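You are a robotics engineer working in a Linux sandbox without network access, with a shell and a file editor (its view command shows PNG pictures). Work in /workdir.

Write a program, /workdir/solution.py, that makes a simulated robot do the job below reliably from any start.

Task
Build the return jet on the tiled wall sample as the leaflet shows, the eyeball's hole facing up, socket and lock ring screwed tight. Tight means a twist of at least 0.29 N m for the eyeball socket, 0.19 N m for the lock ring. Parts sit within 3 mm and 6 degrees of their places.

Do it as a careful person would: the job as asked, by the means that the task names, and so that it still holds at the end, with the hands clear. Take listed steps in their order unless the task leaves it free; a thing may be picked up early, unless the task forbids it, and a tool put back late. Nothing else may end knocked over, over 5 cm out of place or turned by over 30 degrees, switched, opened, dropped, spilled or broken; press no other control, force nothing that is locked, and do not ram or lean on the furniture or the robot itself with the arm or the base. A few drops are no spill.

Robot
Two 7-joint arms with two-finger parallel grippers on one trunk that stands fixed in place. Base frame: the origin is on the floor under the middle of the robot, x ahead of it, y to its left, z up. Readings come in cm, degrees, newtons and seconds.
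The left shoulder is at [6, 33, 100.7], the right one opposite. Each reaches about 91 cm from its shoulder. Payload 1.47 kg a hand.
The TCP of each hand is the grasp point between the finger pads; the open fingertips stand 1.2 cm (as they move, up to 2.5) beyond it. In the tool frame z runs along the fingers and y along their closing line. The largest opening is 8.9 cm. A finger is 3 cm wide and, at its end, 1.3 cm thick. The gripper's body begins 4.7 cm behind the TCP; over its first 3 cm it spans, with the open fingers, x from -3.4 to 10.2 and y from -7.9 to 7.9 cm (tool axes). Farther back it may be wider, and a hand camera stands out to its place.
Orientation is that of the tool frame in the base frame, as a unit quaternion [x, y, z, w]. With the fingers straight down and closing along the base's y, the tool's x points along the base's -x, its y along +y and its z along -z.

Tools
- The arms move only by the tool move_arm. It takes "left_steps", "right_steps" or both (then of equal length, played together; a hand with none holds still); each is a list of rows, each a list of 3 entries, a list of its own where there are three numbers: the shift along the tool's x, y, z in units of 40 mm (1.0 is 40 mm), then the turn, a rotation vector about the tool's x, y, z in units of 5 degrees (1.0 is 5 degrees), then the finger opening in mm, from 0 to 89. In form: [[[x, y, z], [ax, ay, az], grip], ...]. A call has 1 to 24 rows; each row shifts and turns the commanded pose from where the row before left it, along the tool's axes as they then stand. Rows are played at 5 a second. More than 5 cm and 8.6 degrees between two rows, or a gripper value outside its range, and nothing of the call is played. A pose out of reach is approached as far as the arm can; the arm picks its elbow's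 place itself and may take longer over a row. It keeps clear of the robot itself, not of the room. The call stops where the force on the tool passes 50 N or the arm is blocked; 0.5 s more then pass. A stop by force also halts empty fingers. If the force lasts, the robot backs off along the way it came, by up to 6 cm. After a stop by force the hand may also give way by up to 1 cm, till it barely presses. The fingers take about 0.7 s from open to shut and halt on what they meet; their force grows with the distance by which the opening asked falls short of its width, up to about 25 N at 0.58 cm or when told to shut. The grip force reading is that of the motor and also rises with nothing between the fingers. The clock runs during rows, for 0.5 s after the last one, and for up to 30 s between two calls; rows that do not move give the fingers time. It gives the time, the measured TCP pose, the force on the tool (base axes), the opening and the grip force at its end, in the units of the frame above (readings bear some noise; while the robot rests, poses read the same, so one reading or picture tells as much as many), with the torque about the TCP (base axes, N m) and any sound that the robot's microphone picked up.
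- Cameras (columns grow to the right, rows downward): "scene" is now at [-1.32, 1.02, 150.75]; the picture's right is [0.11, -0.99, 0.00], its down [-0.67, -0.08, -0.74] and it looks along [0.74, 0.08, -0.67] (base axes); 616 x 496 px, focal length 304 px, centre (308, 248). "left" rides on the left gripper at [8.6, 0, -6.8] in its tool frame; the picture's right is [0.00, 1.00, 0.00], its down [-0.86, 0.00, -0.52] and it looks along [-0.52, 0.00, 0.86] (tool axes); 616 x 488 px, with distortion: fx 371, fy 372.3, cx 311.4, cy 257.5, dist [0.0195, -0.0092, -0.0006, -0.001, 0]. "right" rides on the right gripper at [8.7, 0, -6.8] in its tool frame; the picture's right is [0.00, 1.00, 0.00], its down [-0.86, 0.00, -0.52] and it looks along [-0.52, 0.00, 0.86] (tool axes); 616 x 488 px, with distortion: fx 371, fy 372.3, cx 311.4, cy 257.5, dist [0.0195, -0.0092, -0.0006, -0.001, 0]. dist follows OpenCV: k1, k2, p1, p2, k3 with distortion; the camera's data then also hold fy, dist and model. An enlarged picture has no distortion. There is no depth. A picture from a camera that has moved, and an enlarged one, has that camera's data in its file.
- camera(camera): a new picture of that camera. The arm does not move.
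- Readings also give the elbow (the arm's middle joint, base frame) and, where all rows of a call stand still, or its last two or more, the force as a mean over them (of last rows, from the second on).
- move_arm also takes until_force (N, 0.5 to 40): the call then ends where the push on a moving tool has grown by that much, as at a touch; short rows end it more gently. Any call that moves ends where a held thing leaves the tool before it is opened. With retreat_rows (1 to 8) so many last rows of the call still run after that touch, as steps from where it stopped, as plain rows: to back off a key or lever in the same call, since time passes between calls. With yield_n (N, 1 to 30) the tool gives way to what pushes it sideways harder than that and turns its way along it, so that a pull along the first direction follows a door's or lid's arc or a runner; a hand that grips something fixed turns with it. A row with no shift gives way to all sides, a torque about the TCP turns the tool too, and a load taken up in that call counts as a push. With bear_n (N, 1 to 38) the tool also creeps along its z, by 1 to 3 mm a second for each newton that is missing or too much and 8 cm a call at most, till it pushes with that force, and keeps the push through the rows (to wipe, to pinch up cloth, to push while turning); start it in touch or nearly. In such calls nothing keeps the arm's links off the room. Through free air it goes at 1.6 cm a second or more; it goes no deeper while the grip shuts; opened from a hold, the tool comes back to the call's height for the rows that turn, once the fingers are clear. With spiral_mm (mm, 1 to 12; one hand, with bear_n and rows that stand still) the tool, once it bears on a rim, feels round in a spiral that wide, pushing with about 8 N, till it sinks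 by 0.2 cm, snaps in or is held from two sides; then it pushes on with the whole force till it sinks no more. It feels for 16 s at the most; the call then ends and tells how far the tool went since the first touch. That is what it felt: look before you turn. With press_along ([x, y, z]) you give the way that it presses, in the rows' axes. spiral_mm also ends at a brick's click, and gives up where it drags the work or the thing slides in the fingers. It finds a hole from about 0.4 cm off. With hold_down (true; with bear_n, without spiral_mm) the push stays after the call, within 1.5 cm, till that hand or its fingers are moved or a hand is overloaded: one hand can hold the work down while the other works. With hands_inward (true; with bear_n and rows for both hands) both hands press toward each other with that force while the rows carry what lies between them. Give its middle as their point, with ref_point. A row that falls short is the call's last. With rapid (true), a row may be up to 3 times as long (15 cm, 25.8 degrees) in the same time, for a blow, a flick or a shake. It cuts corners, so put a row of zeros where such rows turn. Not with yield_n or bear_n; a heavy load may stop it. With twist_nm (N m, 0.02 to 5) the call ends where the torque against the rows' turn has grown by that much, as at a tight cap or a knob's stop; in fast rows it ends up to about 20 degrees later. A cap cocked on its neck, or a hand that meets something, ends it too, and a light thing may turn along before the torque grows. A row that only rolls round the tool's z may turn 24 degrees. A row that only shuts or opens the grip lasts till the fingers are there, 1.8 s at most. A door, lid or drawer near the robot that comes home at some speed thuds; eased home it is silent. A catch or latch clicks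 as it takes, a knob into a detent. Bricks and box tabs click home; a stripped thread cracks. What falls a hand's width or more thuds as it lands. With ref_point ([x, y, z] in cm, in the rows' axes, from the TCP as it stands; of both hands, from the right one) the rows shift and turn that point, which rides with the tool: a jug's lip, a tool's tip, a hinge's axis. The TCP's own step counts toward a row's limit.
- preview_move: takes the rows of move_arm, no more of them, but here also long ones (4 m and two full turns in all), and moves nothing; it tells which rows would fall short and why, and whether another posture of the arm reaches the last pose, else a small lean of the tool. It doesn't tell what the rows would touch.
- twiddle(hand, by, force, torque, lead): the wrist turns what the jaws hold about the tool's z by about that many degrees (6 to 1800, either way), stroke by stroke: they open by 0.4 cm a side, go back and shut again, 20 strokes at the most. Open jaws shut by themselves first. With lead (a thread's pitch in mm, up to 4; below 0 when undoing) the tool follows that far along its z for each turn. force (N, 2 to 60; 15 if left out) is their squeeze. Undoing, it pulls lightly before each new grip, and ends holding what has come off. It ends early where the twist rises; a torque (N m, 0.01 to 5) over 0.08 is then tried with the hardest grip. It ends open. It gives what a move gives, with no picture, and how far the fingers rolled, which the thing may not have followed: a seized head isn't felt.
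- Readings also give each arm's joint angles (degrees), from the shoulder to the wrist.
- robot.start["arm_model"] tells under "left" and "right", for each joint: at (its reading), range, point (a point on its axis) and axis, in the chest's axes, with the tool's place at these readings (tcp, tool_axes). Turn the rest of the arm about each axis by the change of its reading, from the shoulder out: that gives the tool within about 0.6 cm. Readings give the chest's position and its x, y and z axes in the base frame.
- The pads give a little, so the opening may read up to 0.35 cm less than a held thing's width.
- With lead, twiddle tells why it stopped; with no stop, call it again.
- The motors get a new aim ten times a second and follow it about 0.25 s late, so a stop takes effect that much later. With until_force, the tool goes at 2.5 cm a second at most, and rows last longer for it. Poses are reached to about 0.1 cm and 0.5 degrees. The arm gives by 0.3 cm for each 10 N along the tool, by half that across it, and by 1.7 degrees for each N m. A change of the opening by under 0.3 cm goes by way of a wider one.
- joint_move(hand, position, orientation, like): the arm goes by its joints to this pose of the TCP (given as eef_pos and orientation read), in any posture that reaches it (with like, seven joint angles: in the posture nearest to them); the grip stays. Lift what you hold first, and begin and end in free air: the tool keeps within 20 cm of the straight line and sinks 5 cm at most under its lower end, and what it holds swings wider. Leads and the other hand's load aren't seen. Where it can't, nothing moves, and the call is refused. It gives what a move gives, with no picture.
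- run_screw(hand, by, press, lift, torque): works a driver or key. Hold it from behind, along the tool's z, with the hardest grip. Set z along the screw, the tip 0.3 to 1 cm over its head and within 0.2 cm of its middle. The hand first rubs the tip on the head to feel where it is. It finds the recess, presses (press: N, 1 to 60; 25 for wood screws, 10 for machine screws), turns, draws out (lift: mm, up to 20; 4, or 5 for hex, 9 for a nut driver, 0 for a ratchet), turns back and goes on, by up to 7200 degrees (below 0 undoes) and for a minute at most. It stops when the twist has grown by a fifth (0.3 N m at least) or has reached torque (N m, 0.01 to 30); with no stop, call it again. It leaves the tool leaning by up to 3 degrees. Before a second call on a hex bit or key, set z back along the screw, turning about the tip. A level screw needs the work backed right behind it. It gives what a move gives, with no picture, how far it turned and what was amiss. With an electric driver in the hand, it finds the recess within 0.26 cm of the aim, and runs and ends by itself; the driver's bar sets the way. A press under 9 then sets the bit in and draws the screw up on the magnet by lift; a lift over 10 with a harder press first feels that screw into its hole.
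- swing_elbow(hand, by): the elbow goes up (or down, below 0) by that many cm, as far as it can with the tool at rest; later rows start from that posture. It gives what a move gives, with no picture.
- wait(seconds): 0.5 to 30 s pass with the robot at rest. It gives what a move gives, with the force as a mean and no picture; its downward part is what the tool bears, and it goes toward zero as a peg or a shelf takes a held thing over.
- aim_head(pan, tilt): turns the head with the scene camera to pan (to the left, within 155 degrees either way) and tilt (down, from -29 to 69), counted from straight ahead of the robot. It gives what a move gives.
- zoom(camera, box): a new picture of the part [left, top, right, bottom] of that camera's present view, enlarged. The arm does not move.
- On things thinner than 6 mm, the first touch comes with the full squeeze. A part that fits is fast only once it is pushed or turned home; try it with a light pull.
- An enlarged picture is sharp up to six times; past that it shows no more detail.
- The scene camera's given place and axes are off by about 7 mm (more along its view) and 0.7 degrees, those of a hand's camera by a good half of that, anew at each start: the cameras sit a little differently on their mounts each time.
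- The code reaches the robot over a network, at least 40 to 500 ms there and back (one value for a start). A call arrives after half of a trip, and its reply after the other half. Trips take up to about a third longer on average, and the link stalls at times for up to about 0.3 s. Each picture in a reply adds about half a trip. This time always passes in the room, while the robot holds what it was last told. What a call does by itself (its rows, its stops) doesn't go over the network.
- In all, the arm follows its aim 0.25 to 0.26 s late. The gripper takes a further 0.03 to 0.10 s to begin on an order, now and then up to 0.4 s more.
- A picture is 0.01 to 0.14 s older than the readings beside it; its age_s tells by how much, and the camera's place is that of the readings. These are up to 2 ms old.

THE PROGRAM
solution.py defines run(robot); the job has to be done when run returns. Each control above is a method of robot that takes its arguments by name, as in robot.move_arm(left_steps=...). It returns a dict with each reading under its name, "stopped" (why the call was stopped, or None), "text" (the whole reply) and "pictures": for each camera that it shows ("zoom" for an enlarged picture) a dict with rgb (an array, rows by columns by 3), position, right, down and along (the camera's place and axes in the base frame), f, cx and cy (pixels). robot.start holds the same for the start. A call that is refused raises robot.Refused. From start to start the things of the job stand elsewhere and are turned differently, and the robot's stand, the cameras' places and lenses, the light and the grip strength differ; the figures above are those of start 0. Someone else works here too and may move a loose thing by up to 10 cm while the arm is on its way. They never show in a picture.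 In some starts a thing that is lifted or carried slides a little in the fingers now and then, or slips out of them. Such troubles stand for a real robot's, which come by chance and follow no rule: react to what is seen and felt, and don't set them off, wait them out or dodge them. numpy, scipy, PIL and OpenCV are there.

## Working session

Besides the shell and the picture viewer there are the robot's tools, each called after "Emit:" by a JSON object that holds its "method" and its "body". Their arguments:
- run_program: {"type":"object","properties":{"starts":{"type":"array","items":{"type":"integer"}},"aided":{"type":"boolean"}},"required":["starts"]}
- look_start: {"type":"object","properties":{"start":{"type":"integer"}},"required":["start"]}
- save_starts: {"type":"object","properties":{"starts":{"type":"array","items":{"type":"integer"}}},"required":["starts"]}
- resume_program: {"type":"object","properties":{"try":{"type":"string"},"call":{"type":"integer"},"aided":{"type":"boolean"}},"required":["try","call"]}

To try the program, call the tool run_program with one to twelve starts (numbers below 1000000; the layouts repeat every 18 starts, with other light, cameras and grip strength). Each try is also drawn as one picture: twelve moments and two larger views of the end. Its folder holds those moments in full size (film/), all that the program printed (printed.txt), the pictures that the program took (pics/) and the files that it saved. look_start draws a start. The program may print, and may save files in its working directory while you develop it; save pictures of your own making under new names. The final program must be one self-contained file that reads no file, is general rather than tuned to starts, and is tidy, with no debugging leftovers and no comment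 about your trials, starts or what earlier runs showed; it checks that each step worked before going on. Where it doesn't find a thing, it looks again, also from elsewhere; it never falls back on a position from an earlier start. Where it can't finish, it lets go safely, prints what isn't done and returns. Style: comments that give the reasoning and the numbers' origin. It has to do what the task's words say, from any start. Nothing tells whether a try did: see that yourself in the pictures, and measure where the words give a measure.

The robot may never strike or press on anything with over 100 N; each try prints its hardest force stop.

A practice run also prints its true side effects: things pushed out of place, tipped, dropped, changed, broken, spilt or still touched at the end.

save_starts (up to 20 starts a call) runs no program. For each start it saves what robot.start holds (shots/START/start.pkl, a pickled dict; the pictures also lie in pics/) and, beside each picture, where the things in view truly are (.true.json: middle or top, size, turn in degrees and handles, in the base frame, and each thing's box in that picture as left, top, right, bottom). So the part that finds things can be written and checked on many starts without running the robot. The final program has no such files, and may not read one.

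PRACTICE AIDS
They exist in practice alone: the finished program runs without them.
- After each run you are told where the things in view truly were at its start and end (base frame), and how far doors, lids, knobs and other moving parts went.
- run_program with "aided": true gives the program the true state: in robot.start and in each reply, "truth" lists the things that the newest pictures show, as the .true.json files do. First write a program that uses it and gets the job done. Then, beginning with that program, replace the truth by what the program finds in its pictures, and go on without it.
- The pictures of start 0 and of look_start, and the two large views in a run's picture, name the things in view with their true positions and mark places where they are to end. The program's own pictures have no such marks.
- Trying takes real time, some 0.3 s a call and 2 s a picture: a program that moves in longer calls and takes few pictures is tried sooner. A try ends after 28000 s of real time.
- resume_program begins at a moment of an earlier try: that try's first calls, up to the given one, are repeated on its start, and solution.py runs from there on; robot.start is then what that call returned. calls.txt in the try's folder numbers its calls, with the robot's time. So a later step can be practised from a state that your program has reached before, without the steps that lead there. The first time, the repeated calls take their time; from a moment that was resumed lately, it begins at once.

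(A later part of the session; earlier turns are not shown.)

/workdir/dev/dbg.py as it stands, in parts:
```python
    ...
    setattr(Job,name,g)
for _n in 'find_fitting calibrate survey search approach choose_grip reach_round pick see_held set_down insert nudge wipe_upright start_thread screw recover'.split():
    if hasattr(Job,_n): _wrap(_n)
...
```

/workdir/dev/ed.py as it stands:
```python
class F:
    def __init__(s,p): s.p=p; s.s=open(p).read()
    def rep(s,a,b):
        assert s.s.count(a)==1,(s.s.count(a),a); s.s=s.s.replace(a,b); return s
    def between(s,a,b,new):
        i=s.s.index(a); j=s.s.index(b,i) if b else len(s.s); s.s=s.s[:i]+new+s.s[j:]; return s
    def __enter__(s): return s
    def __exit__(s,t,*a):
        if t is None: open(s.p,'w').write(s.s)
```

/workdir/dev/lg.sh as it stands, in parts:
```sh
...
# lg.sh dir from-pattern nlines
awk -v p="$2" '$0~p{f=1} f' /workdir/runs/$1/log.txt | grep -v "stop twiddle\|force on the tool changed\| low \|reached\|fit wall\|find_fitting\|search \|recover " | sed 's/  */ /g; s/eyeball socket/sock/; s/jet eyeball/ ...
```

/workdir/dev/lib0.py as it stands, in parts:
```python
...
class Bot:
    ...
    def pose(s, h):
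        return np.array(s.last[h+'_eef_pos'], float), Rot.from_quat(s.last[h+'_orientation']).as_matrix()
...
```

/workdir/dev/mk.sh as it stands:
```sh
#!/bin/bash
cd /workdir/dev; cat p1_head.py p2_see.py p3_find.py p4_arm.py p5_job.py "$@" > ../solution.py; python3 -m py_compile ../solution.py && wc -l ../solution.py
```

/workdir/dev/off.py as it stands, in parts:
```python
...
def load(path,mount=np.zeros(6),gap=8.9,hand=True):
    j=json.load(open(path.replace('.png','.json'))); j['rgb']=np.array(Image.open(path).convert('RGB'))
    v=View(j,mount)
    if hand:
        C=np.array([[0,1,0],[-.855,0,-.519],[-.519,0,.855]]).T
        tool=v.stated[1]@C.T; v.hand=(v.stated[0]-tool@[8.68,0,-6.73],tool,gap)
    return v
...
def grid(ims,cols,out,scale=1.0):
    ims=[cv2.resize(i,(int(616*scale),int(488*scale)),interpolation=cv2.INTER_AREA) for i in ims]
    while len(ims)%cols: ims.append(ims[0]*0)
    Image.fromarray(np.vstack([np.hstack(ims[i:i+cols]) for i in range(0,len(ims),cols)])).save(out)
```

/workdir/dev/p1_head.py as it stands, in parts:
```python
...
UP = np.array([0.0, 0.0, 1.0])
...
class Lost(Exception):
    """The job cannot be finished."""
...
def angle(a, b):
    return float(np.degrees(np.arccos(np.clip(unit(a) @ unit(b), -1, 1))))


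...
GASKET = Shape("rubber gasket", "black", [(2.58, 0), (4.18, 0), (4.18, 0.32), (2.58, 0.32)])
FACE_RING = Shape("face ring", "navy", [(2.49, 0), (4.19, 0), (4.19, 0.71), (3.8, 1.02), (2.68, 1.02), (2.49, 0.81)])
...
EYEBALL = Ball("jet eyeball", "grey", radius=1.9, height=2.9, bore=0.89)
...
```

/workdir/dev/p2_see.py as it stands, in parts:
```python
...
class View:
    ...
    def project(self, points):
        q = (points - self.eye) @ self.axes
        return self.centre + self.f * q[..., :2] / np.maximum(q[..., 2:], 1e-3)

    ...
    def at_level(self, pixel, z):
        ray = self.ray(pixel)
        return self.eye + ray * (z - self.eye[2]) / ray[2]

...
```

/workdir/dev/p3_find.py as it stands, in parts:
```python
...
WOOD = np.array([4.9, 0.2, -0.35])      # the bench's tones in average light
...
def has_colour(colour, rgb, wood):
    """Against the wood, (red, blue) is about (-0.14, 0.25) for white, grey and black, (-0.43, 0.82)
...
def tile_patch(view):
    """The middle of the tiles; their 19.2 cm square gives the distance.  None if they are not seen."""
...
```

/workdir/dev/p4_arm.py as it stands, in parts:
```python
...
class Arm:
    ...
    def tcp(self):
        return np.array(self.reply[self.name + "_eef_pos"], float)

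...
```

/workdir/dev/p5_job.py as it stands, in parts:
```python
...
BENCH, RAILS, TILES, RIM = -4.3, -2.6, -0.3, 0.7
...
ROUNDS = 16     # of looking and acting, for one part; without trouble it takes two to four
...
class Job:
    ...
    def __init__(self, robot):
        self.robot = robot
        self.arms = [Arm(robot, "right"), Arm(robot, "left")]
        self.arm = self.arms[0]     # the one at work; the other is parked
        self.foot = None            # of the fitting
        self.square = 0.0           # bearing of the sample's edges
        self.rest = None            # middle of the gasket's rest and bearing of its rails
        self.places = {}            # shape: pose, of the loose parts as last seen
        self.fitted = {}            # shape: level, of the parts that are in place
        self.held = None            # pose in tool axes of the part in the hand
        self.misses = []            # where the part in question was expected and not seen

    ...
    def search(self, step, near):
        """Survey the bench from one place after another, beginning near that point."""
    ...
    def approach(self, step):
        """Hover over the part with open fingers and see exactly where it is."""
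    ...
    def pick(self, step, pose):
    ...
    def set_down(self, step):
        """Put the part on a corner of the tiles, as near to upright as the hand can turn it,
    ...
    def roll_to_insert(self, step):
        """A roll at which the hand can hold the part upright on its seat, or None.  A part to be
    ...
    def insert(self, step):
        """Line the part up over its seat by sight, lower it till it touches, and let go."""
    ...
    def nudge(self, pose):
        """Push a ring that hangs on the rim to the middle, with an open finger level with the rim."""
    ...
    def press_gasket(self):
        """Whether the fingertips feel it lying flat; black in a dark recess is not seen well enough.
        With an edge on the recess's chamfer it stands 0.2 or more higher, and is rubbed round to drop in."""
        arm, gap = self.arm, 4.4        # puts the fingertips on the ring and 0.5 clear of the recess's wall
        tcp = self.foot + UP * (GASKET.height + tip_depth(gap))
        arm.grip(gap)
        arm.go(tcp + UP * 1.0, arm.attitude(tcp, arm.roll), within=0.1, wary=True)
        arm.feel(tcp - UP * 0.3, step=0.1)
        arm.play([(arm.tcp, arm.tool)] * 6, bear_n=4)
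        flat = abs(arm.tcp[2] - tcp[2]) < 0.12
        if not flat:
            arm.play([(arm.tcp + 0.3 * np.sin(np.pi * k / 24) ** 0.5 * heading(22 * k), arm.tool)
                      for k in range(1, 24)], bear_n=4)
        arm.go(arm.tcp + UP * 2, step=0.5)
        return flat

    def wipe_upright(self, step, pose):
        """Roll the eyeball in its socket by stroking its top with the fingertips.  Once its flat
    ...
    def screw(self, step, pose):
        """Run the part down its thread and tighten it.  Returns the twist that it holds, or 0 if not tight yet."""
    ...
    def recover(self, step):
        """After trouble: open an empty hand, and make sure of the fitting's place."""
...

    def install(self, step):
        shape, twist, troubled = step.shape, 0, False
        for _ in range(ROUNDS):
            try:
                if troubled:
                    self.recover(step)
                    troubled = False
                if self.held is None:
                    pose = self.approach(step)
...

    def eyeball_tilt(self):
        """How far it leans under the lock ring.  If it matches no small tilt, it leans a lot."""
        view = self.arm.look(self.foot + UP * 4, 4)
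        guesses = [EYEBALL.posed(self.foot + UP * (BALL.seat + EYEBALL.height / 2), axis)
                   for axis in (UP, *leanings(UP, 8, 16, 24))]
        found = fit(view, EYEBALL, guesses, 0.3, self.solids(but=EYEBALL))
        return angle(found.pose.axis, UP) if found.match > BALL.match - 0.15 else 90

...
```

```bash
cd /workdir/runs; for d in 030_*; do echo "== $d $(grep OFF $d/log.txt | sed 's/.*OFF//') $(grep mount $d/log.txt | sed 's/.*foot//')"; awk '/letgo/{f=1} f' $d/log.txt | grep "letgo\|bear\|nudge\|press_g\|fit rubber gasket n1\|TROUB" | sed 's/  */ /g; s/fit rubber gasket n1//; s/z\[[^]]*\]//; s/foot z [0-9.]*//' | awk '$1!=p||$3!~/^0/{print} {p=$1}' | cut -c1-120; done
```

```text
== 030_start13  [0.18 0.18 0.  ]  [65.46  0.12 78.3 ] square 90
 55 120.9 letgo [0.3 0.15 1.07]
 58 124.2  0.74 mid [65.71 0.24 78.73]  tilt 3.8 TRUE [65.8, 0.1, 78.8]  tilt 4
 58 124.2 press_gasket left
 62 132.5 bear 6 [65.43 0. 78.79] 4.35 [-3.0, 1.0, 4.9]
 63 137.9 bear 23 [65.61 0.19 78.38] 4.42 [1.1, -0.7, 3.8]
 68 145.2  0.76 mid [65.67 0.14 78.66]  tilt 1.6 TRUE [65.6, 0.0, 78.5]  tilt 0
 68 145.2 press_gasket left
 73 155.6 bear 6 [65.66 0.08 78.39] 4.42 [-1.6, 1.4, 3.9]
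== 030_start37  [0.24 0.08 0.  ]  [65.6  -0.02 78.29] square 90
 53 95.6 letgo [0.27 0.27 1.38]
 56 98.4  0.70 mid [65.86 0.23 78.8 ]  tilt 4.6 TRUE [65.8, 0.2, 78.8]  tilt 5
 56 98.4 nudge left
 63 109.5  0.70 mid [65.7 0.07 78.64]  tilt 2.9 TRUE [65.6, 0.1, 78.7]  tilt 3
 63 109.5 press_gasket left
 69 118.8 bear 6 [65.6 -0.21 78.38] 4.41 [-2.8, 1.0, 3.1]
== 030_start38  [ 0.2  -0.22  0.  ]  [65.44  0.01 78.3 ] square 90
 52 97.2 letgo [ 0.33 -0.3 1.22]
 55 99.9  0.47 mid [65.5 -0.05 78.68]  tilt 0.8 TRUE [65.7, -0.1, 78.7]  tilt 3
 55 99.9 press_gasket left
 62 109.6 bear 6 [65.39 0.12 78.65] 4.44 [-1.7, 0.0, 4.6]
 63 114.9 bear 23 [65.41 0.14 78.4 ] 4.44 [1.4, -0.6, 4.8]
 68 121.6  0.69 mid [65.61 0.04 78.65]  tilt 1.8 TRUE [65.6, -0.1, 78.5]  tilt 0
 68 121.6 press_gasket left
 73 130.6 bear 6 [65.58 -0.12 78.38] 4.38 [-2.7, 0.6, 3.7]
== 030_start4  [-0.07 -0.29  0.  ]  [65.46 -0.07 78.31] square 90
 51 100.8 letgo [ 0.07 -0.29 1.29]
 54 103.6  0.58 mid [65.44 -0.29 78.74]  tilt 3.4 TRUE [65.5, -0.2, 78.7]  tilt 3
 54 103.6 press_gasket left
 59 114.7 bear 6 [65.54 -0.06 78.77] 4.38 [-1.9, 1.8, 3.8]
 60 120.0 bear 23 [65.6 -0.01 78.39] 4.38 [0.9, 0.1, 3.8]
 65 126.6  0.71 mid [65.5 -0.25 78.62]  tilt 1.1 TRUE [65.6, -0.1, 78.5]  tilt 0
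 65 126.6 press_gasket left
 70 136.2 bear 6 [65.51 -0.03 78.38] 4.4 [-1.4, 0.9, 4.3]
== 030_start6  [-0.1   0.23  0.  ]  [65.46  0.11 78.28] square 90
 53 111.6 letgo [-0.06 0.3 1.38]
 56 114.4  0.64 mid [65.39 0.32 78.77]  tilt 3.4 TRUE [65.4, 0.2, 78.7]  tilt 3
 56 114.4 press_gasket left
 63 124.8 bear 6 [65.38 0.19 78.38] 4.42 [-1.9, 0.3, 4.3]
== 030_start9  [ 0.05 -0.36  0.  ]  [65.39 -0.01 78.3 ] square 90
 51 94.1 letgo [ 0.04 -0.27 1.27]
 54 96.7  0.74 mid [65.48 -0.28 78.83]  tilt 4.0 TRUE [65.5, -0.3, 78.8]  tilt 4
 54 96.7 press_gasket left
 58 103.2 bear 6 [65.48 -0.01 78.84] 4.42 [-2.5, 1.6, 4.9]
 59 108.3 bear 23 [65.51 0.04 78.37] 4.42 [2.0, -1.7, 3.6]
 64 114.0  0.63 mid [65.48 -0.13 78.78]  tilt 2.1 TRUE [65.5, 0.0, 78.5]  tilt 0
 64 114.0 press_gasket left
 68 125.1 bear 6 [65.39 0.07 78.39] 4.37 [-3.3, 1.6, 4.8]
```

```bash
cd /workdir/dev; cat > /tmp/e.py <<'EOF'
import sys; sys.path.insert(0,'/workdir/dev')
from ed import F
with F('p5_job.py') as f:
    f.rep("it stands 0.2 or more higher, and is rubbed round to drop in.","it feels 0.3 or more higher, and is rubbed round to drop in.")
    f.rep("flat = abs(arm.tcp[2] - tcp[2]) < 0.12","flat = abs(arm.tcp[2] - tcp[2]) < 0.2")
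    f.between("    def install(self, step):","    def eyeball_tilt(self):",'''    def advance(self, step, pose):
        """Do what the pose of the loose part calls for.  Returns whether it is in place."""
        shape = step.shape
        middle = shape.middle(pose) - self.foot
        off, level, tilt = np.hypot(*middle[:2]), middle[2] - shape.height / 2, angle(pose.axis, UP)
        if shape is GASKET and off < 0.35 and level < RIM:
            return self.press_gasket()
        # A tilted eyeball is placed less exactly, but it cannot rest near its cup without being in it.
        seated = max(off / 0.25, abs(level - step.seat) / 0.2) < (3 if shape is EYEBALL else 1)
        if seated and tilt < 3 and (self.twist or not step.lead):
            return True
        if seated and shape is EYEBALL:
            self.wipe_upright(step, pose)
        elif step.lead and off < 0.25 and tilt < 3.5 and level < step.lands + 0.2:
            self.twist = self.screw(step, pose)
        elif shape in (GASKET, FACE_RING) and off < 1.5 and tilt < 20:
            self.nudge(pose)
        else:
            self.pick(step, pose)
        return False

    def install(self, step):
        shape, troubled, self.twist = step.shape, False, 0
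        for _ in range(ROUNDS):
            try:
                if troubled:
                    self.recover(step)
                    troubled = False
                if self.held is None and self.advance(step, self.approach(step)):
                    del self.places[shape]
                    self.fitted[shape] = step.seat
                    print(f"The {shape.name} is in place" + (f" and holds {self.twist} N m." if step.lead else "."))
                    return
                if self.held is not None and self.roll_to_insert(step) is not None:
                    self.insert(step)
                if self.held is not None:
                    self.set_down(step)
            except Trouble as trouble:
                print(f"Looking again: {trouble}.")
                troubled = True
        raise Lost(f"the {shape.name} would not go in")

''')
    f.rep('''        self.misses = []            # where''','''        self.twist = 0              # N m that the part in question has been tightened with
        self.misses = []            # where''')
EOF
python3 /tmp/e.py; ./mk.sh; cat > t10.py <<'EOF'
import glob,re,numpy as np,collections
np.set_printoptions(suppress=True,precision=2,linewidth=200)
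D=collections.defaultdict(list)
for p in sorted(glob.glob('/workdir/runs/02[2-7]_*/log.txt')):
    last=None
    for l in open(p):
        m=re.search(r'^\s*(\d+).* fit (.*) n(\d+) ([\d.]+) mid \[([^]]*)\].* tilt ([\d.]+) TRUE \[([^]]*)\] z\[([^]]*)\] tilt (\d+)',l)
        if not m: continue
        n,name,k,match,mid,tilt,true,zz,tt=m.groups(); mid=np.array(mid.split(),float); true=np.array(true.split(','),float)
        if n==last: continue
        last=n
        seat={'face ring':79.18,'eyeball socket':79.59,'jet eyeball':81.97,'lock ring':82.03}.get(name)
        if seat and abs(true[2]-seat)<0.09 and abs(true[0]-65.5)<0.3 and abs(true[1])<0.3 and int(tt)<4:
            t=float(tilt); D[name].append((np.hypot(*(mid-true)[:2]),mid[2]-seat,min(t,180-t)-int(tt),float(match)))
for k,v in D.items():
    v=np.array(v); print(k,len(v),'min',v.min(0),'med',np.median(v,0),'max',v.max(0))
EOF
python3 t10.py
```

```text
1382 ../solution.py
face ring 14 min [0.04 0.04 0.1  0.78] med [0.1  0.07 0.2  0.91] max [0.2  0.1  0.3  0.94]
eyeball socket 15 min [ 0.   -0.04  0.    0.78] med [0.04 0.03 0.2  0.82] max [0.06 0.1  0.4  0.89]
jet eyeball 21 min [ 0.01 -0.2  -0.3   0.76] med [ 0.05 -0.09  0.4   0.81] max [0.11 0.03 1.   0.99]
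lock ring 12 min [ 0.01 -0.08  0.    0.77] med [ 0.05 -0.03  0.2   0.85] max [0.17 0.1  0.4  0.89]
```

```bash
cd /workdir/dev; sed -i "s/insert nudge wipe_upright/insert nudge press_gasket wipe_upright/" dbg.py; ./mk.sh dbg.py; cat > sum.sh <<'EOF'
#!/bin/bash
for d in /workdir/runs/$1_*; do echo "${d##*/} tilts $(grep FINAL $d/log.txt | grep -o 'tilt [0-9]*' | awk '{printf "%s ",$2}')| $(grep '    twiddle [0-9-]' $d/log.txt | awk '{printf "%d@%s/%d ", $4,$5,$7}')| $(for k in set_down nudge press_gasket wipe_upright; do printf "%s " $(grep -c " $k" $d/log.txt); done)"; done
EOF
chmod +x sum.sh
```

```text
1456 ../solution.py
```

Emit:
{"method": "run_program", "body": {"starts": [42,43,44,45,46,47,48,49,50,51,52,53], "aided": true}}

```text
start 42: the program ran to its end; ended at 555 s after 243 calls; force stops 0; side effects: none; picture: runs/031_start42/film.png
truly, at the start (base frame, cm): rubber gasket middle [58.1, 18.7, 75.9], turned -88.0 degrees; face ring middle [81.9, 19.8, 74.5], turned -106.0 degrees; jet eyeball middle [69.7, -15.0, 75.4], turned -103.0 degrees; eyeball socket middle [59.8, -18.7, 76.2], turned -81.0 degrees; lock ring middle [69.8, -28.0, 75.1], turned -56.0 degrees; scaled impeller middle [57.0, 82.0, 77.5], turned -90.0 degrees; tiled wall sample middle [65.5, 0.0, 76.5], turned -90.0 degrees; scrap tray middle [70.5, 78.0, 75.7], turned -90.0 degrees
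truly, at the end (base frame, cm): rubber gasket middle [65.5, 0.0, 78.5], turned -101.0 degrees; face ring middle [65.5, 0.0, 79.2], turned -127.0 degrees; jet eyeball middle [65.5, 0.0, 81.9], turned -90.0 degrees; eyeball socket middle [65.5, 0.0, 79.6], turned 68.0 degrees; lock ring middle [65.5, 0.0, 82.0], turned -57.0 degrees; gasket rest middle [58.1, 18.7, 74.8], turned -88.0 degrees
The rubber gasket is in place.
The face ring is in place.
Looking again: a move stopped in row 2 (right hand): the held thing left the tool.
The eyeball socket is in place and holds 0.45 N m.
The jet eyeball is in place.
The lock ring is in place and holds 0.34 N m.
The eyeball's hole faces up, 0.6 degrees off.

start 43: the program ran to its end; ended at 518 s after 212 calls; force stops 0; side effects: none; picture: runs/031_start43/film.png
truly, at the start (base frame, cm): rubber gasket middle [58.6, 20.0, 75.9], turned -114.0 degrees; face ring middle [71.1, 24.8, 74.5], turned -86.0 degrees; jet eyeball middle [73.0, -15.7, 75.4], turned -84.0 degrees; eyeball socket middle [57.8, -22.1, 76.2], turned -103.0 degrees; lock ring middle [74.2, -24.5, 75.1], turned -125.0 degrees; gasket rest middle [58.6, 20.0, 74.8], turned -114.0 degrees; tiled wall sample middle [65.5, 0.0, 76.5], turned -90.0 degrees
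truly, at the end (base frame, cm): rubber gasket middle [65.6, 0.1, 78.5], turned -128.0 degrees; face ring middle [65.6, 0.0, 79.2], turned -107.0 degrees; jet eyeball middle [65.5, 0.0, 81.9], turned -72.0 degrees; eyeball socket middle [65.5, 0.0, 79.6], turned 37.0 degrees; lock ring middle [65.5, 0.0, 82.0], turned 97.0 degrees; gasket rest middle [58.6, 20.0, 74.8], turned -114.0 degrees
The rubber gasket is in place.
The face ring is in place.
The eyeball socket is in place and holds 0.38 N m.
The jet eyeball is in place.
The lock ring is in place and holds 0.34 N m.
The eyeball's hole faces up, 2.1 degrees off.

start 44: the program ran to its end; ended at 519 s after 228 calls; force stops 0; side effects: none; picture: runs/031_start44/film.png
truly, at the start (base frame, cm): rubber gasket middle [56.4, 22.3, 75.9], turned -87.0 degrees; face ring middle [74.6, 25.2, 74.5], turned -96.0 degrees; jet eyeball middle [65.8, -17.7, 75.4], turned -109.0 degrees; eyeball socket middle [56.7, -17.8, 76.2], turned -90.0 degrees; lock ring middle [69.9, -28.2, 75.1], turned -114.0 degrees; gasket rest middle [56.4, 22.3, 74.8], turned -87.0 degrees; tiled wall sample middle [65.5, 0.0, 76.5], turned -90.0 degrees
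truly, at the end (base frame, cm): rubber gasket middle [65.4, 0.0, 78.5], turned -104.0 degrees; face ring middle [65.5, 0.0, 79.2], turned -119.0 degrees; jet eyeball middle [65.5, 0.0, 81.9], turned -98.0 degrees; eyeball socket middle [65.5, 0.0, 79.6], turned 60.0 degrees; lock ring middle [65.5, 0.0, 82.0], turned -118.0 degrees; gasket rest middle [56.4, 22.3, 74.8], turned -87.0 degrees
The rubber gasket is in place.
The face ring is in place.
The eyeball socket is in place and holds 0.45 N m.
The jet eyeball is in place.
The lock ring is in place and holds 0.34 N m.
The eyeball's hole faces up, 1.5 degrees off.

start 45: the program ran to its end; ended at 722 s after 326 calls; force stops 0; side effects: none; picture: runs/031_start45/film.png
truly, at the start (base frame, cm): rubber gasket middle [57.0, 19.3, 75.9], turned -102.0 degrees; face ring middle [73.6, 23.8, 74.5], turned -128.0 degrees; jet eyeball middle [70.9, -23.5, 75.4], turned -63.0 degrees; eyeball socket middle [62.0, -21.5, 76.2], turned -117.0 degrees; lock ring middle [80.5, -17.1, 75.1], turned -78.0 degrees; scaled impeller middle [57.0, 82.0, 77.5], turned -90.0 degrees; scrap tray middle [70.5, 78.0, 75.7], turned -90.0 degrees; tiled wall sample middle [65.5, 0.0, 76.5], turned -90.0 degrees
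truly, at the end (base frame, cm): rubber gasket middle [65.4, -0.1, 78.5], turned -116.0 degrees; face ring middle [65.5, -0.1, 79.2], turned -145.0 degrees; jet eyeball middle [65.5, -0.1, 81.9], turned -54.0 degrees; eyeball socket middle [65.5, -0.1, 79.6], turned 36.0 degrees; lock ring middle [65.5, -0.1, 82.0], turned -82.0 degrees; gasket rest middle [57.0, 19.3, 74.8], turned -102.0 degrees
Looking again: the wall fitting is not to be seen.
The rubber gasket is in place.
Looking again: a move stopped in row 9 (left hand): the held thing left the tool.
The face ring is in place.
The eyeball socket is in place and holds 0.45 N m.
The jet eyeball is in place.
Looking again: a finger comes down on something at the lock ring.
The lock ring is in place and holds 0.34 N m.
The eyeball's hole faces up, 0.1 degrees off.

start 46: the program ran to its end; ended at 553 s after 232 calls; force stops 0; side effects: none; picture: runs/031_start46/film.png
truly, at the start (base frame, cm): rubber gasket middle [63.6, 21.1, 75.9], turned -53.0 degrees; face ring middle [76.9, 20.2, 74.5], turned -95.0 degrees; jet eyeball middle [69.4, -24.2, 75.4], turned -102.0 degrees; eyeball socket middle [57.2, -20.9, 76.2], turned -122.0 degrees; lock ring middle [77.4, -22.7, 75.1], turned -76.0 degrees; gasket rest middle [63.6, 21.1, 74.8], turned -53.0 degrees; tiled wall sample middle [65.5, 0.0, 76.5], turned -90.0 degrees
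truly, at the end (base frame, cm): rubber gasket middle [65.5, 0.0, 78.5], turned -70.0 degrees; face ring middle [65.5, 0.0, 79.2], turned -113.0 degrees; jet eyeball middle [65.5, 0.0, 81.9], turned -83.0 degrees; eyeball socket middle [65.5, 0.0, 79.6], turned 30.0 degrees; lock ring middle [65.5, 0.0, 82.0], turned -78.0 degrees; gasket rest middle [63.6, 21.1, 74.8], turned -54.0 degrees
The rubber gasket is in place.
The face ring is in place.
The eyeball socket is in place and holds 0.45 N m.
The jet eyeball is in place.
The lock ring is in place and holds 0.34 N m.
The eyeball's hole faces up, 0.2 degrees off.

start 47: the program ran to its end; ended at 583 s after 246 calls; force stops 0; side effects: none; picture: runs/031_start47/film.png
truly, at the start (base frame, cm): rubber gasket middle [58.1, 23.8, 75.9], turned -61.0 degrees; face ring middle [81.8, 20.2, 74.5], turned -78.0 degrees; jet eyeball middle [69.9, -19.7, 75.4], turned -87.0 degrees; eyeball socket middle [57.7, -23.5, 76.2], turned -63.0 degrees; lock ring middle [76.9, -23.1, 75.1], turned -94.0 degrees; gasket rest middle [58.1, 23.8, 74.8], turned -61.0 degrees; tiled wall sample middle [65.5, 0.0, 76.5], turned -90.0 degrees
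truly, at the end (base frame, cm): rubber gasket middle [65.4, 0.0, 78.5], turned -79.0 degrees; face ring middle [65.5, 0.0, 79.2], turned -100.0 degrees; jet eyeball middle [65.4, 0.0, 81.9], turned -71.0 degrees; eyeball socket middle [65.4, 0.0, 79.6], turned 71.0 degrees; lock ring middle [65.4, 0.0, 82.0], turned -96.0 degrees; gasket rest middle [58.1, 23.8, 74.8], turned -61.0 degrees
The rubber gasket is in place.
The face ring is in place.
The eyeball socket is in place and holds 0.45 N m.
The jet eyeball is in place.
The lock ring is in place and holds 0.34 N m.
The eyeball's hole faces up, 1.4 degrees off.

start 48: the program ran to its end; ended at 474 s after 220 calls; force stops 0; side effects: none; picture: runs/031_start48/film.png
truly, at the start (base frame, cm): rubber gasket middle [60.3, 21.0, 75.9], turned -84.0 degrees; face ring middle [83.9, 23.1, 74.5], turned -100.0 degrees; jet eyeball middle [67.9, -17.3, 75.4], turned -56.0 degrees; eyeball socket middle [59.9, -21.2, 76.2], turned -78.0 degrees; lock ring middle [75.4, -23.6, 75.1], turned -80.0 degrees; gasket rest middle [60.3, 21.0, 74.8], turned -84.0 degrees; tiled wall sample middle [65.5, 0.0, 76.5], turned -90.0 degrees
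truly, at the end (base frame, cm): rubber gasket middle [65.5, -0.1, 78.5], turned -100.0 degrees; face ring middle [65.6, 0.0, 79.2], turned -121.0 degrees; jet eyeball middle [65.5, 0.0, 81.9], turned -45.0 degrees; eyeball socket middle [65.5, 0.0, 79.6], turned 73.0 degrees; lock ring middle [65.5, 0.0, 82.0], turned 119.0 degrees; gasket rest middle [60.3, 21.0, 74.8], turned -84.0 degrees
The rubber gasket is in place.
The face ring is in place.
The eyeball socket is in place and holds 0.45 N m.
The jet eyeball is in place.
The lock ring is in place and holds 0.34 N m.
The eyeball's hole faces up, 1.2 degrees off.

start 49: the program ran to its end; ended at 584 s after 266 calls; force stops 0; side effects: none; picture: runs/031_start49/film.png
truly, at the start (base frame, cm): rubber gasket middle [63.4, 20.0, 75.9], turned -94.0 degrees; face ring middle [75.8, 26.5, 74.5], turned -102.0 degrees; jet eyeball middle [70.1, -25.7, 75.4], turned -100.0 degrees; eyeball socket middle [54.0, -18.4, 76.2], turned -108.0 degrees; lock ring middle [80.2, -20.6, 75.1], turned -88.0 degrees; tiled wall sample middle [65.5, 0.0, 76.5], turned -90.0 degrees; gasket rest middle [63.4, 20.0, 74.8], turned -94.0 degrees
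truly, at the end (base frame, cm): rubber gasket middle [65.5, -0.1, 78.5], turned -110.0 degrees; face ring middle [65.5, -0.1, 79.2], turned -125.0 degrees; jet eyeball middle [65.5, 0.0, 81.9], turned -73.0 degrees; eyeball socket middle [65.5, 0.0, 79.6], turned 130.0 degrees; lock ring middle [65.5, 0.0, 82.0], turned -82.0 degrees; gasket rest middle [63.4, 20.0, 74.8], turned -94.0 degrees
The rubber gasket is in place.
The face ring is in place.
The eyeball socket is in place and holds 0.45 N m.
The jet eyeball is in place.
The lock ring is in place and holds 0.34 N m.
The eyeball's hole faces up, 0.2 degrees off.

start 50: the program ran to its end; ended at 567 s after 222 calls; force stops 0; side effects: none; picture: runs/031_start50/film.png
truly, at the start (base frame, cm): rubber gasket middle [59.5, 19.7, 75.9], turned -118.0 degrees; face ring middle [77.9, 17.3, 74.5], turned -99.0 degrees; jet eyeball middle [63.5, -17.4, 75.4], turned -72.0 degrees; eyeball socket middle [54.1, -17.5, 76.2], turned -87.0 degrees; lock ring middle [71.2, -27.4, 75.1], turned -100.0 degrees; gasket rest middle [59.5, 19.7, 74.8], turned -118.0 degrees; tiled wall sample middle [65.5, 0.0, 76.5], turned -90.0 degrees
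truly, at the end (base frame, cm): rubber gasket middle [65.5, -0.1, 78.5], turned -134.0 degrees; face ring middle [65.5, 0.0, 79.2], turned -114.0 degrees; jet eyeball middle [65.5, 0.0, 81.9], turned -59.0 degrees; eyeball socket middle [65.5, 0.0, 79.6], turned 58.0 degrees; lock ring middle [65.5, 0.0, 82.0], turned -105.0 degrees; gasket rest middle [59.5, 19.7, 74.8], turned -118.0 degrees
The rubber gasket is in place.
The face ring is in place.
The eyeball socket is in place and holds 0.45 N m.
The jet eyeball is in place.
The lock ring is in place and holds 0.34 N m.
The eyeball's hole faces up, 1.0 degrees off.

start 51: the program ran to its end; ended at 476 s after 216 calls; force stops 0; side effects: none; picture: runs/031_start51/film.png
truly, at the start (base frame, cm): rubber gasket middle [57.5, 19.3, 75.9], turned -92.0 degrees; face ring middle [76.8, 20.8, 74.5], turned -84.0 degrees; jet eyeball middle [67.0, -15.5, 75.4], turned -114.0 degrees; eyeball socket middle [56.8, -18.4, 76.2], turned -96.0 degrees; lock ring middle [73.6, -24.2, 75.1], turned -97.0 degrees; gasket rest middle [57.5, 19.3, 74.8], turned -92.0 degrees; tiled wall sample middle [65.5, 0.0, 76.5], turned -90.0 degrees
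truly, at the end (base frame, cm): rubber gasket middle [65.6, -0.1, 78.5], turned -105.0 degrees; face ring middle [65.4, -0.1, 79.2], turned -103.0 degrees; jet eyeball middle [65.4, -0.1, 81.9], turned -103.0 degrees; eyeball socket middle [65.5, -0.1, 79.6], turned 54.0 degrees; lock ring middle [65.5, -0.1, 82.0], turned 174.0 degrees; gasket rest middle [57.5, 19.3, 74.8], turned -92.0 degrees
The rubber gasket is in place.
The face ring is in place.
The eyeball socket is in place and holds 0.45 N m.
The jet eyeball is in place.
The lock ring is in place and holds 0.34 N m.
The eyeball's hole faces up, 0.5 degrees off.

start 52: the program ran to its end; ended at 570 s after 254 calls; force stops 0; side effects: none; picture: runs/031_start52/film.png
truly, at the start (base frame, cm): rubber gasket middle [60.6, 21.2, 75.9], turned -100.0 degrees; face ring middle [75.6, 27.7, 74.5], turned -85.0 degrees; jet eyeball middle [68.6, -17.7, 75.4], turned -114.0 degrees; eyeball socket middle [57.9, -17.6, 76.2], turned -100.0 degrees; lock ring middle [73.6, -25.8, 75.1], turned -83.0 degrees; gasket rest middle [60.6, 21.2, 74.8], turned -100.0 degrees; tiled wall sample middle [65.5, 0.0, 76.5], turned -90.0 degrees
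truly, at the end (base frame, cm): rubber gasket middle [65.6, 0.0, 78.5], turned -116.0 degrees; face ring middle [65.5, -0.1, 79.2], turned -108.0 degrees; jet eyeball middle [65.5, 0.0, 81.9], turned -100.0 degrees; eyeball socket middle [65.5, 0.0, 79.6], turned 40.0 degrees; lock ring middle [65.5, 0.0, 82.0], turned -174.0 degrees; gasket rest middle [60.6, 21.2, 74.8], turned -100.0 degrees
The rubber gasket is in place.
Looking again: the face ring is not where it was.
The face ring is in place.
The eyeball socket is in place and holds 0.45 N m.
The jet eyeball is in place.
The lock ring is in place and holds 0.34 N m.
The eyeball's hole faces up, 0.5 degrees off.

start 53: the program ran to its end; ended at 506 s after 223 calls; force stops 0; side effects: none; picture: runs/031_start53/film.png
truly, at the start (base frame, cm): rubber gasket middle [61.4, 23.4, 75.9], turned -95.0 degrees; face ring middle [74.7, 21.4, 74.5], turned -110.0 degrees; jet eyeball middle [67.3, -17.4, 75.4], turned -107.0 degrees; eyeball socket middle [53.7, -21.9, 76.2], turned -96.0 degrees; lock ring middle [71.4, -28.2, 75.1], turned -106.0 degrees; tiled wall sample middle [65.5, 0.0, 76.5], turned -90.0 degrees; gasket rest middle [61.4, 23.4, 74.8], turned -95.0 degrees
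truly, at the end (base frame, cm): rubber gasket middle [65.5, 0.0, 78.5], turned -113.0 degrees; face ring middle [65.4, 0.0, 79.2], turned -129.0 degrees; jet eyeball middle [65.4, 0.0, 82.0], turned -95.0 degrees; eyeball socket middle [65.4, 0.0, 79.6], turned 53.0 degrees; lock ring middle [65.4, 0.0, 82.0], turned -32.0 degrees; gasket rest middle [61.4, 23.4, 74.8], turned -95.0 degrees
The rubber gasket is in place.
The face ring is in place.
The eyeball socket is in place and holds 0.45 N m.
The jet eyeball is in place.
The lock ring is in place and holds 0.34 N m.
The eyeball's hole faces up, 1.5 degrees off.
```

```bash
cd /workdir/dev; ./sum.sh 031; grep -v " low \|stop twiddle\|reached" ../runs/031_start45/log.txt | head -14 | sed 's/  */ /g' | cut -c1-120; grep -B14 "TROUBLE the wall fitting is not to" ../runs/031_start45/log.txt | sed 's/  */ /g' | cut -c1-120;  grep -B8 -A3 "TROUBLE a finger" ../runs/031_start45/log.txt | sed 's/  */ /g' | cut -c1-150
```

```text
031_start42 tilts 0 0 0 0 0 | 901@0.1/765 50@0.45/13 50@0.45/0 50@0.45/1 618@0.1/541 50@0.34/1 50@0.34/1 | 0 0 1 1 
031_start43 tilts 0 0 0 2 0 | 977@0.1/743 50@0.45/50 50@0.38/1 50@0.38/0 827@0.1/541 50@0.34/2 50@0.34/1 | 0 0 1 0 
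031_start44 tilts 0 0 0 2 0 | 960@0.1/640 50@0.45/50 50@0.38/50 50@0.33/50 314@0.1/1 50@0.45/1 50@0.45/1 794@0.1/541 50@0.34/1 50@0.34/1 | 0 0 1 0 
031_start45 tilts 0 0 0 0 0 | 921@0.1/781 50@0.45/1 50@0.45/1 766@0.1/542 50@0.34/2 50@0.34/1 | 1 0 1 1 
031_start46 tilts 0 0 0 0 0 | 911@0.1/774 50@0.45/1 50@0.45/1 782@0.1/541 50@0.34/2 50@0.34/0 | 1 0 1 0 
031_start47 tilts 0 0 0 1 0 | 924@0.1/799 50@0.45/1 50@0.45/1 730@0.1/541 50@0.34/2 50@0.34/1 | 1 0 1 0 
031_start48 tilts 0 0 0 1 0 | 914@0.1/773 50@0.45/1 50@0.45/1 731@0.1/541 50@0.34/1 50@0.34/1 | 0 0 1 0 
031_start49 tilts 0 0 0 0 0 | 895@0.1/773 50@0.45/1 50@0.45/1 752@0.1/541 50@0.34/2 50@0.34/2 | 2 0 1 1 
031_start50 tilts 0 0 0 1 0 | 908@0.1/773 50@0.45/1 50@0.45/1 799@0.1/541 50@0.34/11 50@0.34/1 50@0.34/1 | 0 0 1 1 
031_start51 tilts 0 0 0 1 0 | 992@0.1/773 50@0.45/1 50@0.45/1 789@0.1/541 50@0.34/2 50@0.34/1 | 0 0 1 0 
031_start52 tilts 0 0 0 0 0 | 905@0.1/774 50@0.45/1 50@0.45/1 784@0.1/541 50@0.34/2 50@0.34/1 | 0 0 1 1 
031_start53 tilts 0 0 0 2 0 | 859@0.1/781 50@0.45/1 50@0.45/1 723@0.1/541 50@0.34/2 50@0.34/1 | 0 0 1 0 
 1 1.0 elbow move_arm [8.13, -44.32, 128.13] [82.0, -28.4, -46.9, 114.9, -20.4, 85.7, -139.6]
 4 9.7 find_fitting right
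 24 34.6 !! TROUBLE the wall fitting is not to be seen
 24 34.6 find_fitting right
 44 58.9 fit wall fitting n11 0.87 mid [65.52 -0.13 78.14] foot z 77.79 tilt 0.7 
 44 58.9 calibrate right
 46 62.2 fit wall fitting n3 0.96 mid [65.58 -0.14 78.14] foot z 77.79 tilt 0.5 
 49 68.3 fit wall fitting n3 0.97 mid [65.71 -0.06 78.18] foot z 77.83 tilt 0.3 
 52 75.7 fit wall fitting n3 0.97 mid [65.3 0.05 78.17] foot z 77.82 tilt 0.3 
 55 81.4 fit wall fitting n3 0.93 mid [65.52 -0.05 78.51] foot z 78.16 tilt 0.3 
 56 86.2 stop move_arm stopped in row 15 (right hand): the force on the tool changed by as much as was asked; the comman
 56 86.2 mount [-0.15 0.16 -0.49 0.2 0.06 0.29] foot [65.5 -0.02 78.3 ] square 90
 56 86.2 survey right
 62 91.5 fit eyeball socket n1 0.92 mid [ 62.05 -21.54 76.24] foot z 74.05 tilt 0.0 TRUE [62.0, -21.5, 76.2] z[74.0, 78.
 1 1.0 elbow move_arm [8.13, -44.32, 128.13] [82.0, -28.4, -46.9, 114.9, -20.4, 85.7, -139.6]
 4 9.7 find_fitting right
 8 14.6 low wall fitting n11 0.40
 12 19.6 low wall fitting n11 0.37
 16 24.8 low wall fitting n11 0.38
 20 29.8 low wall fitting n11 0.39
 24 34.6 low wall fitting n11 0.36
 24 34.6 !! TROUBLE the wall fitting is not to be seen
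 243 503.5 === install lock ring
 243 503.5 approach lock ring right
 243 503.5 grip [ 80.6 -17.11 76.8 ] roll 10 lean 30.0 room 1.15
 247 516.5 fit lock ring n1 0.96 mid [ 80.43 -17.13 75.08] foot z 73.98 tilt 0.5 TRUE [80.5, -17.1, 75.1] z[74.0, 76.2] tilt 0
 247 516.5 low lock ring n1 0.43
 247 516.5 pick lock ring right
 247 516.5 grip [ 80.55 -17.12 76.81] roll 10 lean 30.0 room 1.17
 250 522.7 stop move_arm stopped in row 5 (right hand): the force on the tool changed by as much as was asked; the commanded pose now l
 250 522.7 !! TROUBLE a finger comes down on something at the lock ring
 250 522.7 recover lock ring right
 251 523.8 find_fitting right
 256 531.4 fit wall fitting n1 0.71 mid [65.51 -0.06 78.67] foot z 78.32 tilt 0.0 
```

```bash
cd /workdir/dev; R=../runs/031_start45; ls $R/pics | grep png | head -40 | tr '\n' ' '; cat > t11.py <<'EOF'
exec(open('/workdir/dev/off.py').read())
R=sys.argv[1]; ims=[]
for p in sorted(glob.glob(R+'/pics/*_scene.png'))[1:11]:
    v=load(p,hand=False); t=tile_patch(v); print(p[-14:],t)
    m=has_colour('tiles',v.rgb,WOOD); im=v.rgb.copy(); im[m]=(255,0,0)
    if len(ims)<4:
        u=v.project(np.array([65.5,0,78])).astype(int); c=lambda a:a[max(u[1]-90,0):u[1]+60,max(u[0]-95,0):u[0]+95]
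        ims+= [c(v.rgb),c(im)]
ims+=[load(p).rgb for p in sorted(glob.glob(R+'/pics/*_zoom.png'))[:2]]
grid(ims,3,'/workdir/tmp/a.png',0.6)
EOF
python3 t11.py $R
```

```text
000_left.png 000_right.png 000_scene.png 007_scene.png 009_zoom.png 012_scene.png 014_zoom.png 017_scene.png 019_zoom.png 021_scene.png 023_zoom.png 025_scene.png 027_zoom.png 029_scene.png 031_zoom.png 033_scene.png 035_zoom.png 037_scene.png 039_zoom.png 041_scene.png 043_zoom.png 045_scene.png 047_zoom.png 049_zoom.png 054_zoom.png 058_zoom.png 062_zoom.png 069_zoom.png 070_zoom.png 071_zoom.png 073_zoom.png 074_zoom.png 080_zoom.png 083_zoom.png 086_zoom.png 091_zoom.png 094_zoom.png 100_zoom.png 101_zoom.png 102_zoom.png /007_scene.png [60.365  0.207 81.936]
/012_scene.png [59.008  0.292 83.321]
/017_scene.png [58.753  0.191 83.55 ]
/021_scene.png [60.6    0.14  81.826]
/025_scene.png [59.471  0.176 82.725]
/029_scene.png [59.476  0.187 82.846]
/033_scene.png [58.998  0.303 83.297]
/037_scene.png [60.018  0.228 82.508]
/041_scene.png [60.098  0.118 82.351]
/045_scene.png [64.66   0.199 78.639]
```

View /workdir/tmp/a.png

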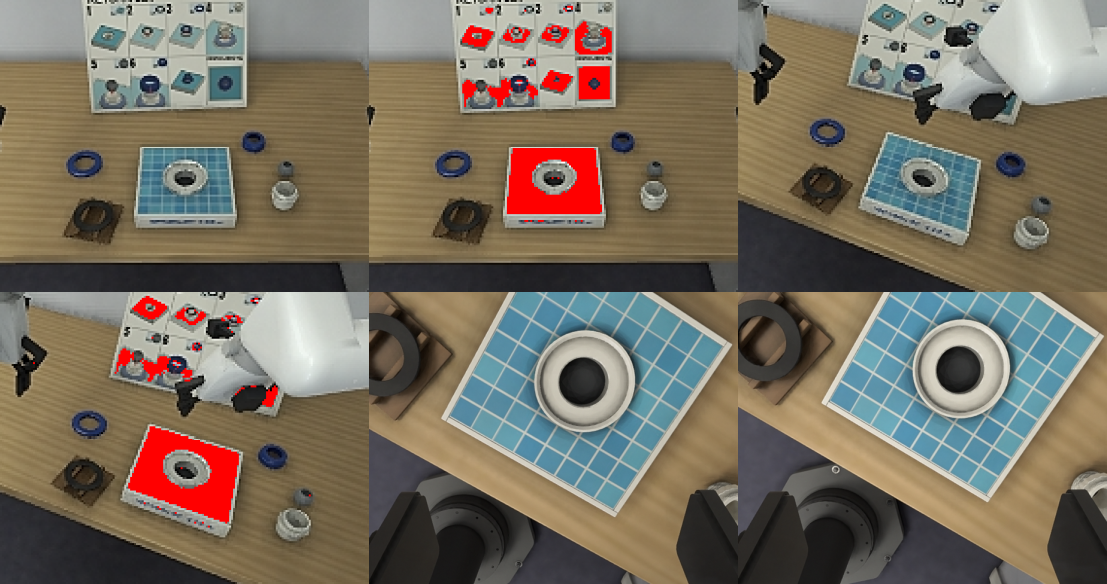

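Emit:
{"method": "save_starts", "body": {"starts": [1001,1002,1003,1004,1005,1006,1007,1008,1009,1010,1011,1012,1013,1014,1015,1016,1017,1018,1019,1020]}}

```text
shots/1001: start.pkl, pics/000_scene.true.json, pics/000_right.true.json, pics/000_left.true.json
shots/1002: start.pkl, pics/000_scene.true.json, pics/000_right.true.json, pics/000_left.true.json
shots/1003: start.pkl, pics/000_scene.true.json, pics/000_right.true.json, pics/000_left.true.json
shots/1004: start.pkl, pics/000_scene.true.json, pics/000_right.true.json, pics/000_left.true.json
shots/1005: start.pkl, pics/000_scene.true.json, pics/000_right.true.json, pics/000_left.true.json
shots/1006: start.pkl, pics/000_scene.true.json, pics/000_right.true.json, pics/000_left.true.json
shots/1007: start.pkl, pics/000_scene.true.json, pics/000_right.true.json, pics/000_left.true.json
shots/1008: start.pkl, pics/000_scene.true.json, pics/000_right.true.json, pics/000_left.true.json
shots/1009: start.pkl, pics/000_scene.true.json, pics/000_right.true.json, pics/000_left.true.json
shots/1010: start.pkl, pics/000_scene.true.json, pics/000_right.true.json, pics/000_left.true.json
shots/1011: start.pkl, pics/000_scene.true.json, pics/000_right.true.json, pics/000_left.true.json
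shots/1012: start.pkl, pics/000_scene.true.json, pics/000_right.true.json, pics/000_left.true.json
shots/1013: start.pkl, pics/000_scene.true.json, pics/000_right.true.json, pics/000_left.true.json
shots/1014: start.pkl, pics/000_scene.true.json, pics/000_right.true.json, pics/000_left.true.json
shots/1015: start.pkl, pics/000_scene.true.json, pics/000_right.true.json, pics/000_left.true.json
shots/1016: start.pkl, pics/000_scene.true.json, pics/000_right.true.json, pics/000_left.true.json
shots/1017: start.pkl, pics/000_scene.true.json, pics/000_right.true.json, pics/000_left.true.json
shots/1018: start.pkl, pics/000_scene.true.json, pics/000_right.true.json, pics/000_left.true.json
shots/1019: start.pkl, pics/000_scene.true.json, pics/000_right.true.json, pics/000_left.true.json
shots/1020: start.pkl, pics/000_scene.true.json, pics/000_right.true.json, pics/000_left.true.json
```

Emit:
{"method": "save_starts", "body": {"starts": [1021,1022,1023,1024,1025,1026,1027,1028,1029,1030,1031,1032,1033,1034,1035,1036,1037,1038,1039,1040]}}

```text
shots/1021: start.pkl, pics/000_scene.true.json, pics/000_right.true.json, pics/000_left.true.json
shots/1022: start.pkl, pics/000_scene.true.json, pics/000_right.true.json, pics/000_left.true.json
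shots/1023: start.pkl, pics/000_scene.true.json, pics/000_right.true.json, pics/000_left.true.json
shots/1024: start.pkl, pics/000_scene.true.json, pics/000_right.true.json, pics/000_left.true.json
shots/1025: start.pkl, pics/000_scene.true.json, pics/000_right.true.json, pics/000_left.true.json
shots/1026: start.pkl, pics/000_scene.true.json, pics/000_right.true.json, pics/000_left.true.json
shots/1027: start.pkl, pics/000_scene.true.json, pics/000_right.true.json, pics/000_left.true.json
shots/1028: start.pkl, pics/000_scene.true.json, pics/000_right.true.json, pics/000_left.true.json
shots/1029: start.pkl, pics/000_scene.true.json, pics/000_right.true.json, pics/000_left.true.json
shots/1030: start.pkl, pics/000_scene.true.json, pics/000_right.true.json, pics/000_left.true.json
shots/1031: start.pkl, pics/000_scene.true.json, pics/000_right.true.json, pics/000_left.true.json
shots/1032: start.pkl, pics/000_scene.true.json, pics/000_right.true.json, pics/000_left.true.json
shots/1033: start.pkl, pics/000_scene.true.json, pics/000_right.true.json, pics/000_left.true.json
shots/1034: start.pkl, pics/000_scene.true.json, pics/000_right.true.json, pics/000_left.true.json
shots/1035: start.pkl, pics/000_scene.true.json, pics/000_right.true.json, pics/000_left.true.json
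shots/1036: start.pkl, pics/000_scene.true.json, pics/000_right.true.json, pics/000_left.true.json
shots/1037: start.pkl, pics/000_scene.true.json, pics/000_right.true.json, pics/000_left.true.json
shots/1038: start.pkl, pics/000_scene.true.json, pics/000_right.true.json, pics/000_left.true.json
shots/1039: start.pkl, pics/000_scene.true.json, pics/000_right.true.json, pics/000_left.true.json
shots/1040: start.pkl, pics/000_scene.true.json, pics/000_right.true.json, pics/000_left.true.json
```

Emit:
{"method": "save_starts", "body": {"starts": [1041,1042,1043,1044,1045,1046,1047,1048,1049,1050,1051,1052,1053,1054,1055,1056,1057,1058,1059,1060]}}

```text
shots/1041: start.pkl, pics/000_scene.true.json, pics/000_right.true.json, pics/000_left.true.json
shots/1042: start.pkl, pics/000_scene.true.json, pics/000_right.true.json, pics/000_left.true.json
shots/1043: start.pkl, pics/000_scene.true.json, pics/000_right.true.json, pics/000_left.true.json
shots/1044: start.pkl, pics/000_scene.true.json, pics/000_right.true.json, pics/000_left.true.json
shots/1045: start.pkl, pics/000_scene.true.json, pics/000_right.true.json, pics/000_left.true.json
shots/1046: start.pkl, pics/000_scene.true.json, pics/000_right.true.json, pics/000_left.true.json
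shots/1047: start.pkl, pics/000_scene.true.json, pics/000_right.true.json, pics/000_left.true.json
shots/1048: start.pkl, pics/000_scene.true.json, pics/000_right.true.json, pics/000_left.true.json
shots/1049: start.pkl, pics/000_scene.true.json, pics/000_right.true.json, pics/000_left.true.json
shots/1050: start.pkl, pics/000_scene.true.json, pics/000_right.true.json, pics/000_left.true.json
shots/1051: start.pkl, pics/000_scene.true.json, pics/000_right.true.json, pics/000_left.true.json
shots/1052: start.pkl, pics/000_scene.true.json, pics/000_right.true.json, pics/000_left.true.json
shots/1053: start.pkl, pics/000_scene.true.json, pics/000_right.true.json, pics/000_left.true.json
shots/1054: start.pkl, pics/000_scene.true.json, pics/000_right.true.json, pics/000_left.true.json
shots/1055: start.pkl, pics/000_scene.true.json, pics/000_right.true.json, pics/000_left.true.json
shots/1056: start.pkl, pics/000_scene.true.json, pics/000_right.true.json, pics/000_left.true.json
shots/1057: start.pkl, pics/000_scene.true.json, pics/000_right.true.json, pics/000_left.true.json
shots/1058: start.pkl, pics/000_scene.true.json, pics/000_right.true.json, pics/000_left.true.json
shots/1059: start.pkl, pics/000_scene.true.json, pics/000_right.true.json, pics/000_left.true.json
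shots/1060: start.pkl, pics/000_scene.true.json, pics/000_right.true.json, pics/000_left.true.json
```

```bash
cd /workdir/dev; cat > t12.py <<'EOF'
exec(open('/workdir/dev/off.py').read())
def tp(view,mode):
    mask = has_colour("tiles", view.rgb, WOOD).astype(np.uint8)
    if mode==1: mask=cv2.morphologyEx(mask, cv2.MORPH_OPEN, np.ones((3, 3), np.uint8))
    if mode==2: mask=cv2.medianBlur(mask,3)
    if mode==3: mask=cv2.medianBlur(mask,5)
    mask = cv2.morphologyEx(mask, cv2.MORPH_CLOSE, np.ones((5, 5) if mode<4 else (3,3), np.uint8))
    if mode==5: mask=cv2.morphologyEx(mask, cv2.MORPH_OPEN, np.ones((5, 5), np.uint8))
    patches = cv2.findContours(mask, cv2.RETR_EXTERNAL, cv2.CHAIN_APPROX_SIMPLE)[0]
    for patch in sorted(patches, key=cv2.contourArea, reverse=True)[:2]:
        corners = np.array([view.at_level(pixel, view.eye[2] - 70)[:2] for pixel in patch[:, 0]], np.float32)
        middle, sides, _ = cv2.minAreaRect(corners)
        if cv2.contourArea(patch) > 600 and min(sides) > 0.8 * max(sides):
            return view.eye + (np.array([*middle, view.eye[2] - 70]) - view.eye) * 19.2 / np.mean(sides)
A=sorted(glob.glob('/workdir/shots/*/pics/000_scene.png'))
B=[sorted(glob.glob(d+'/pics/*_scene.png'))[1] for d in sorted(glob.glob('/workdir/runs/0[23]*')) if len(glob.glob(d+'/pics/*_scene.png'))>1]
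for name,S in (('starts',A),('runs',B)):
  V=[load(p,hand=False) for p in S]
  for mode in range(6):
    R=[tp(v,mode) for v in V]; ok=np.array([r for r in R if r is not None]); z=ok[:,2]-78
    print(name,mode,len(ok),'/',len(V),'dz pct',np.percentile(z,[0,5,50,95,100]).round(1),'dx',np.percentile(ok[:,0]-65.5,[0,50,100]).round(1),'dy',np.percentile(ok[:,1],[0,100]).round(1), [p.split('/')[3] for p,r in zip(S,R) if r is None or abs(r[2]-77)>4][:12])
EOF
python3 t12.py
```

```text
starts 0 78 / 78 dz pct [-2.  -1.1  0.4  2.4  6.6] dx [-6.1 -0.4  1.5] dy [-2.   1.7] ['1044']
starts 1 78 / 78 dz pct [-2.  -1.6  0.3  1.4  2.8] dx [-2.  -0.2  1.5] dy [-2.1  1.7] []
starts 2 78 / 78 dz pct [-2.  -1.3  0.4  1.7  2.8] dx [-2.7 -0.3  1.5] dy [-2.1  1.7] []
starts 3 78 / 78 dz pct [-2.1 -1.6  0.3  1.4  2.8] dx [-1.9 -0.2  1.5] dy [-2.1  1.7] []
starts 4 78 / 78 dz pct [-2.  -1.1  0.4  2.4  2.8] dx [-2.8 -0.4  1.5] dy [-2.   1.7] []
starts 5 78 / 78 dz pct [-2.2 -1.4  0.3  1.5  2.7] dx [-2.  -0.2  1.5] dy [-2.1  1.7] []
runs 0 43 / 43 dz pct [-2.5 -2.  -0.   1.4  3.9] dx [-5.1  0.1  2.1] dy [-2.2  1.9] ['031_start45']
runs 1 43 / 43 dz pct [-3.2 -2.5 -0.2  1.2  2.5] dx [-1.9  0.1  3.1] dy [-2.2  2. ] []
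runs 2 43 / 43 dz pct [-2.5 -2.  -0.1  1.2  2.5] dx [-1.9  0.1  2.1] dy [-2.2  1.9] []
runs 3 43 / 43 dz pct [-3.1 -2.5 -0.1  1.2  2.4] dx [-1.8  0.2  3.1] dy [-2.2  1.9] []
runs 4 43 / 43 dz pct [-2.5 -2.  -0.   1.2  2.5] dx [-1.9  0.1  2.1] dy [-2.2  1.9] []
runs 5 43 / 43 dz pct [-3.  -2.6 -0.1  1.2  2.4] dx [-1.9  0.3  3. ] dy [-2.2  1.9] []
```

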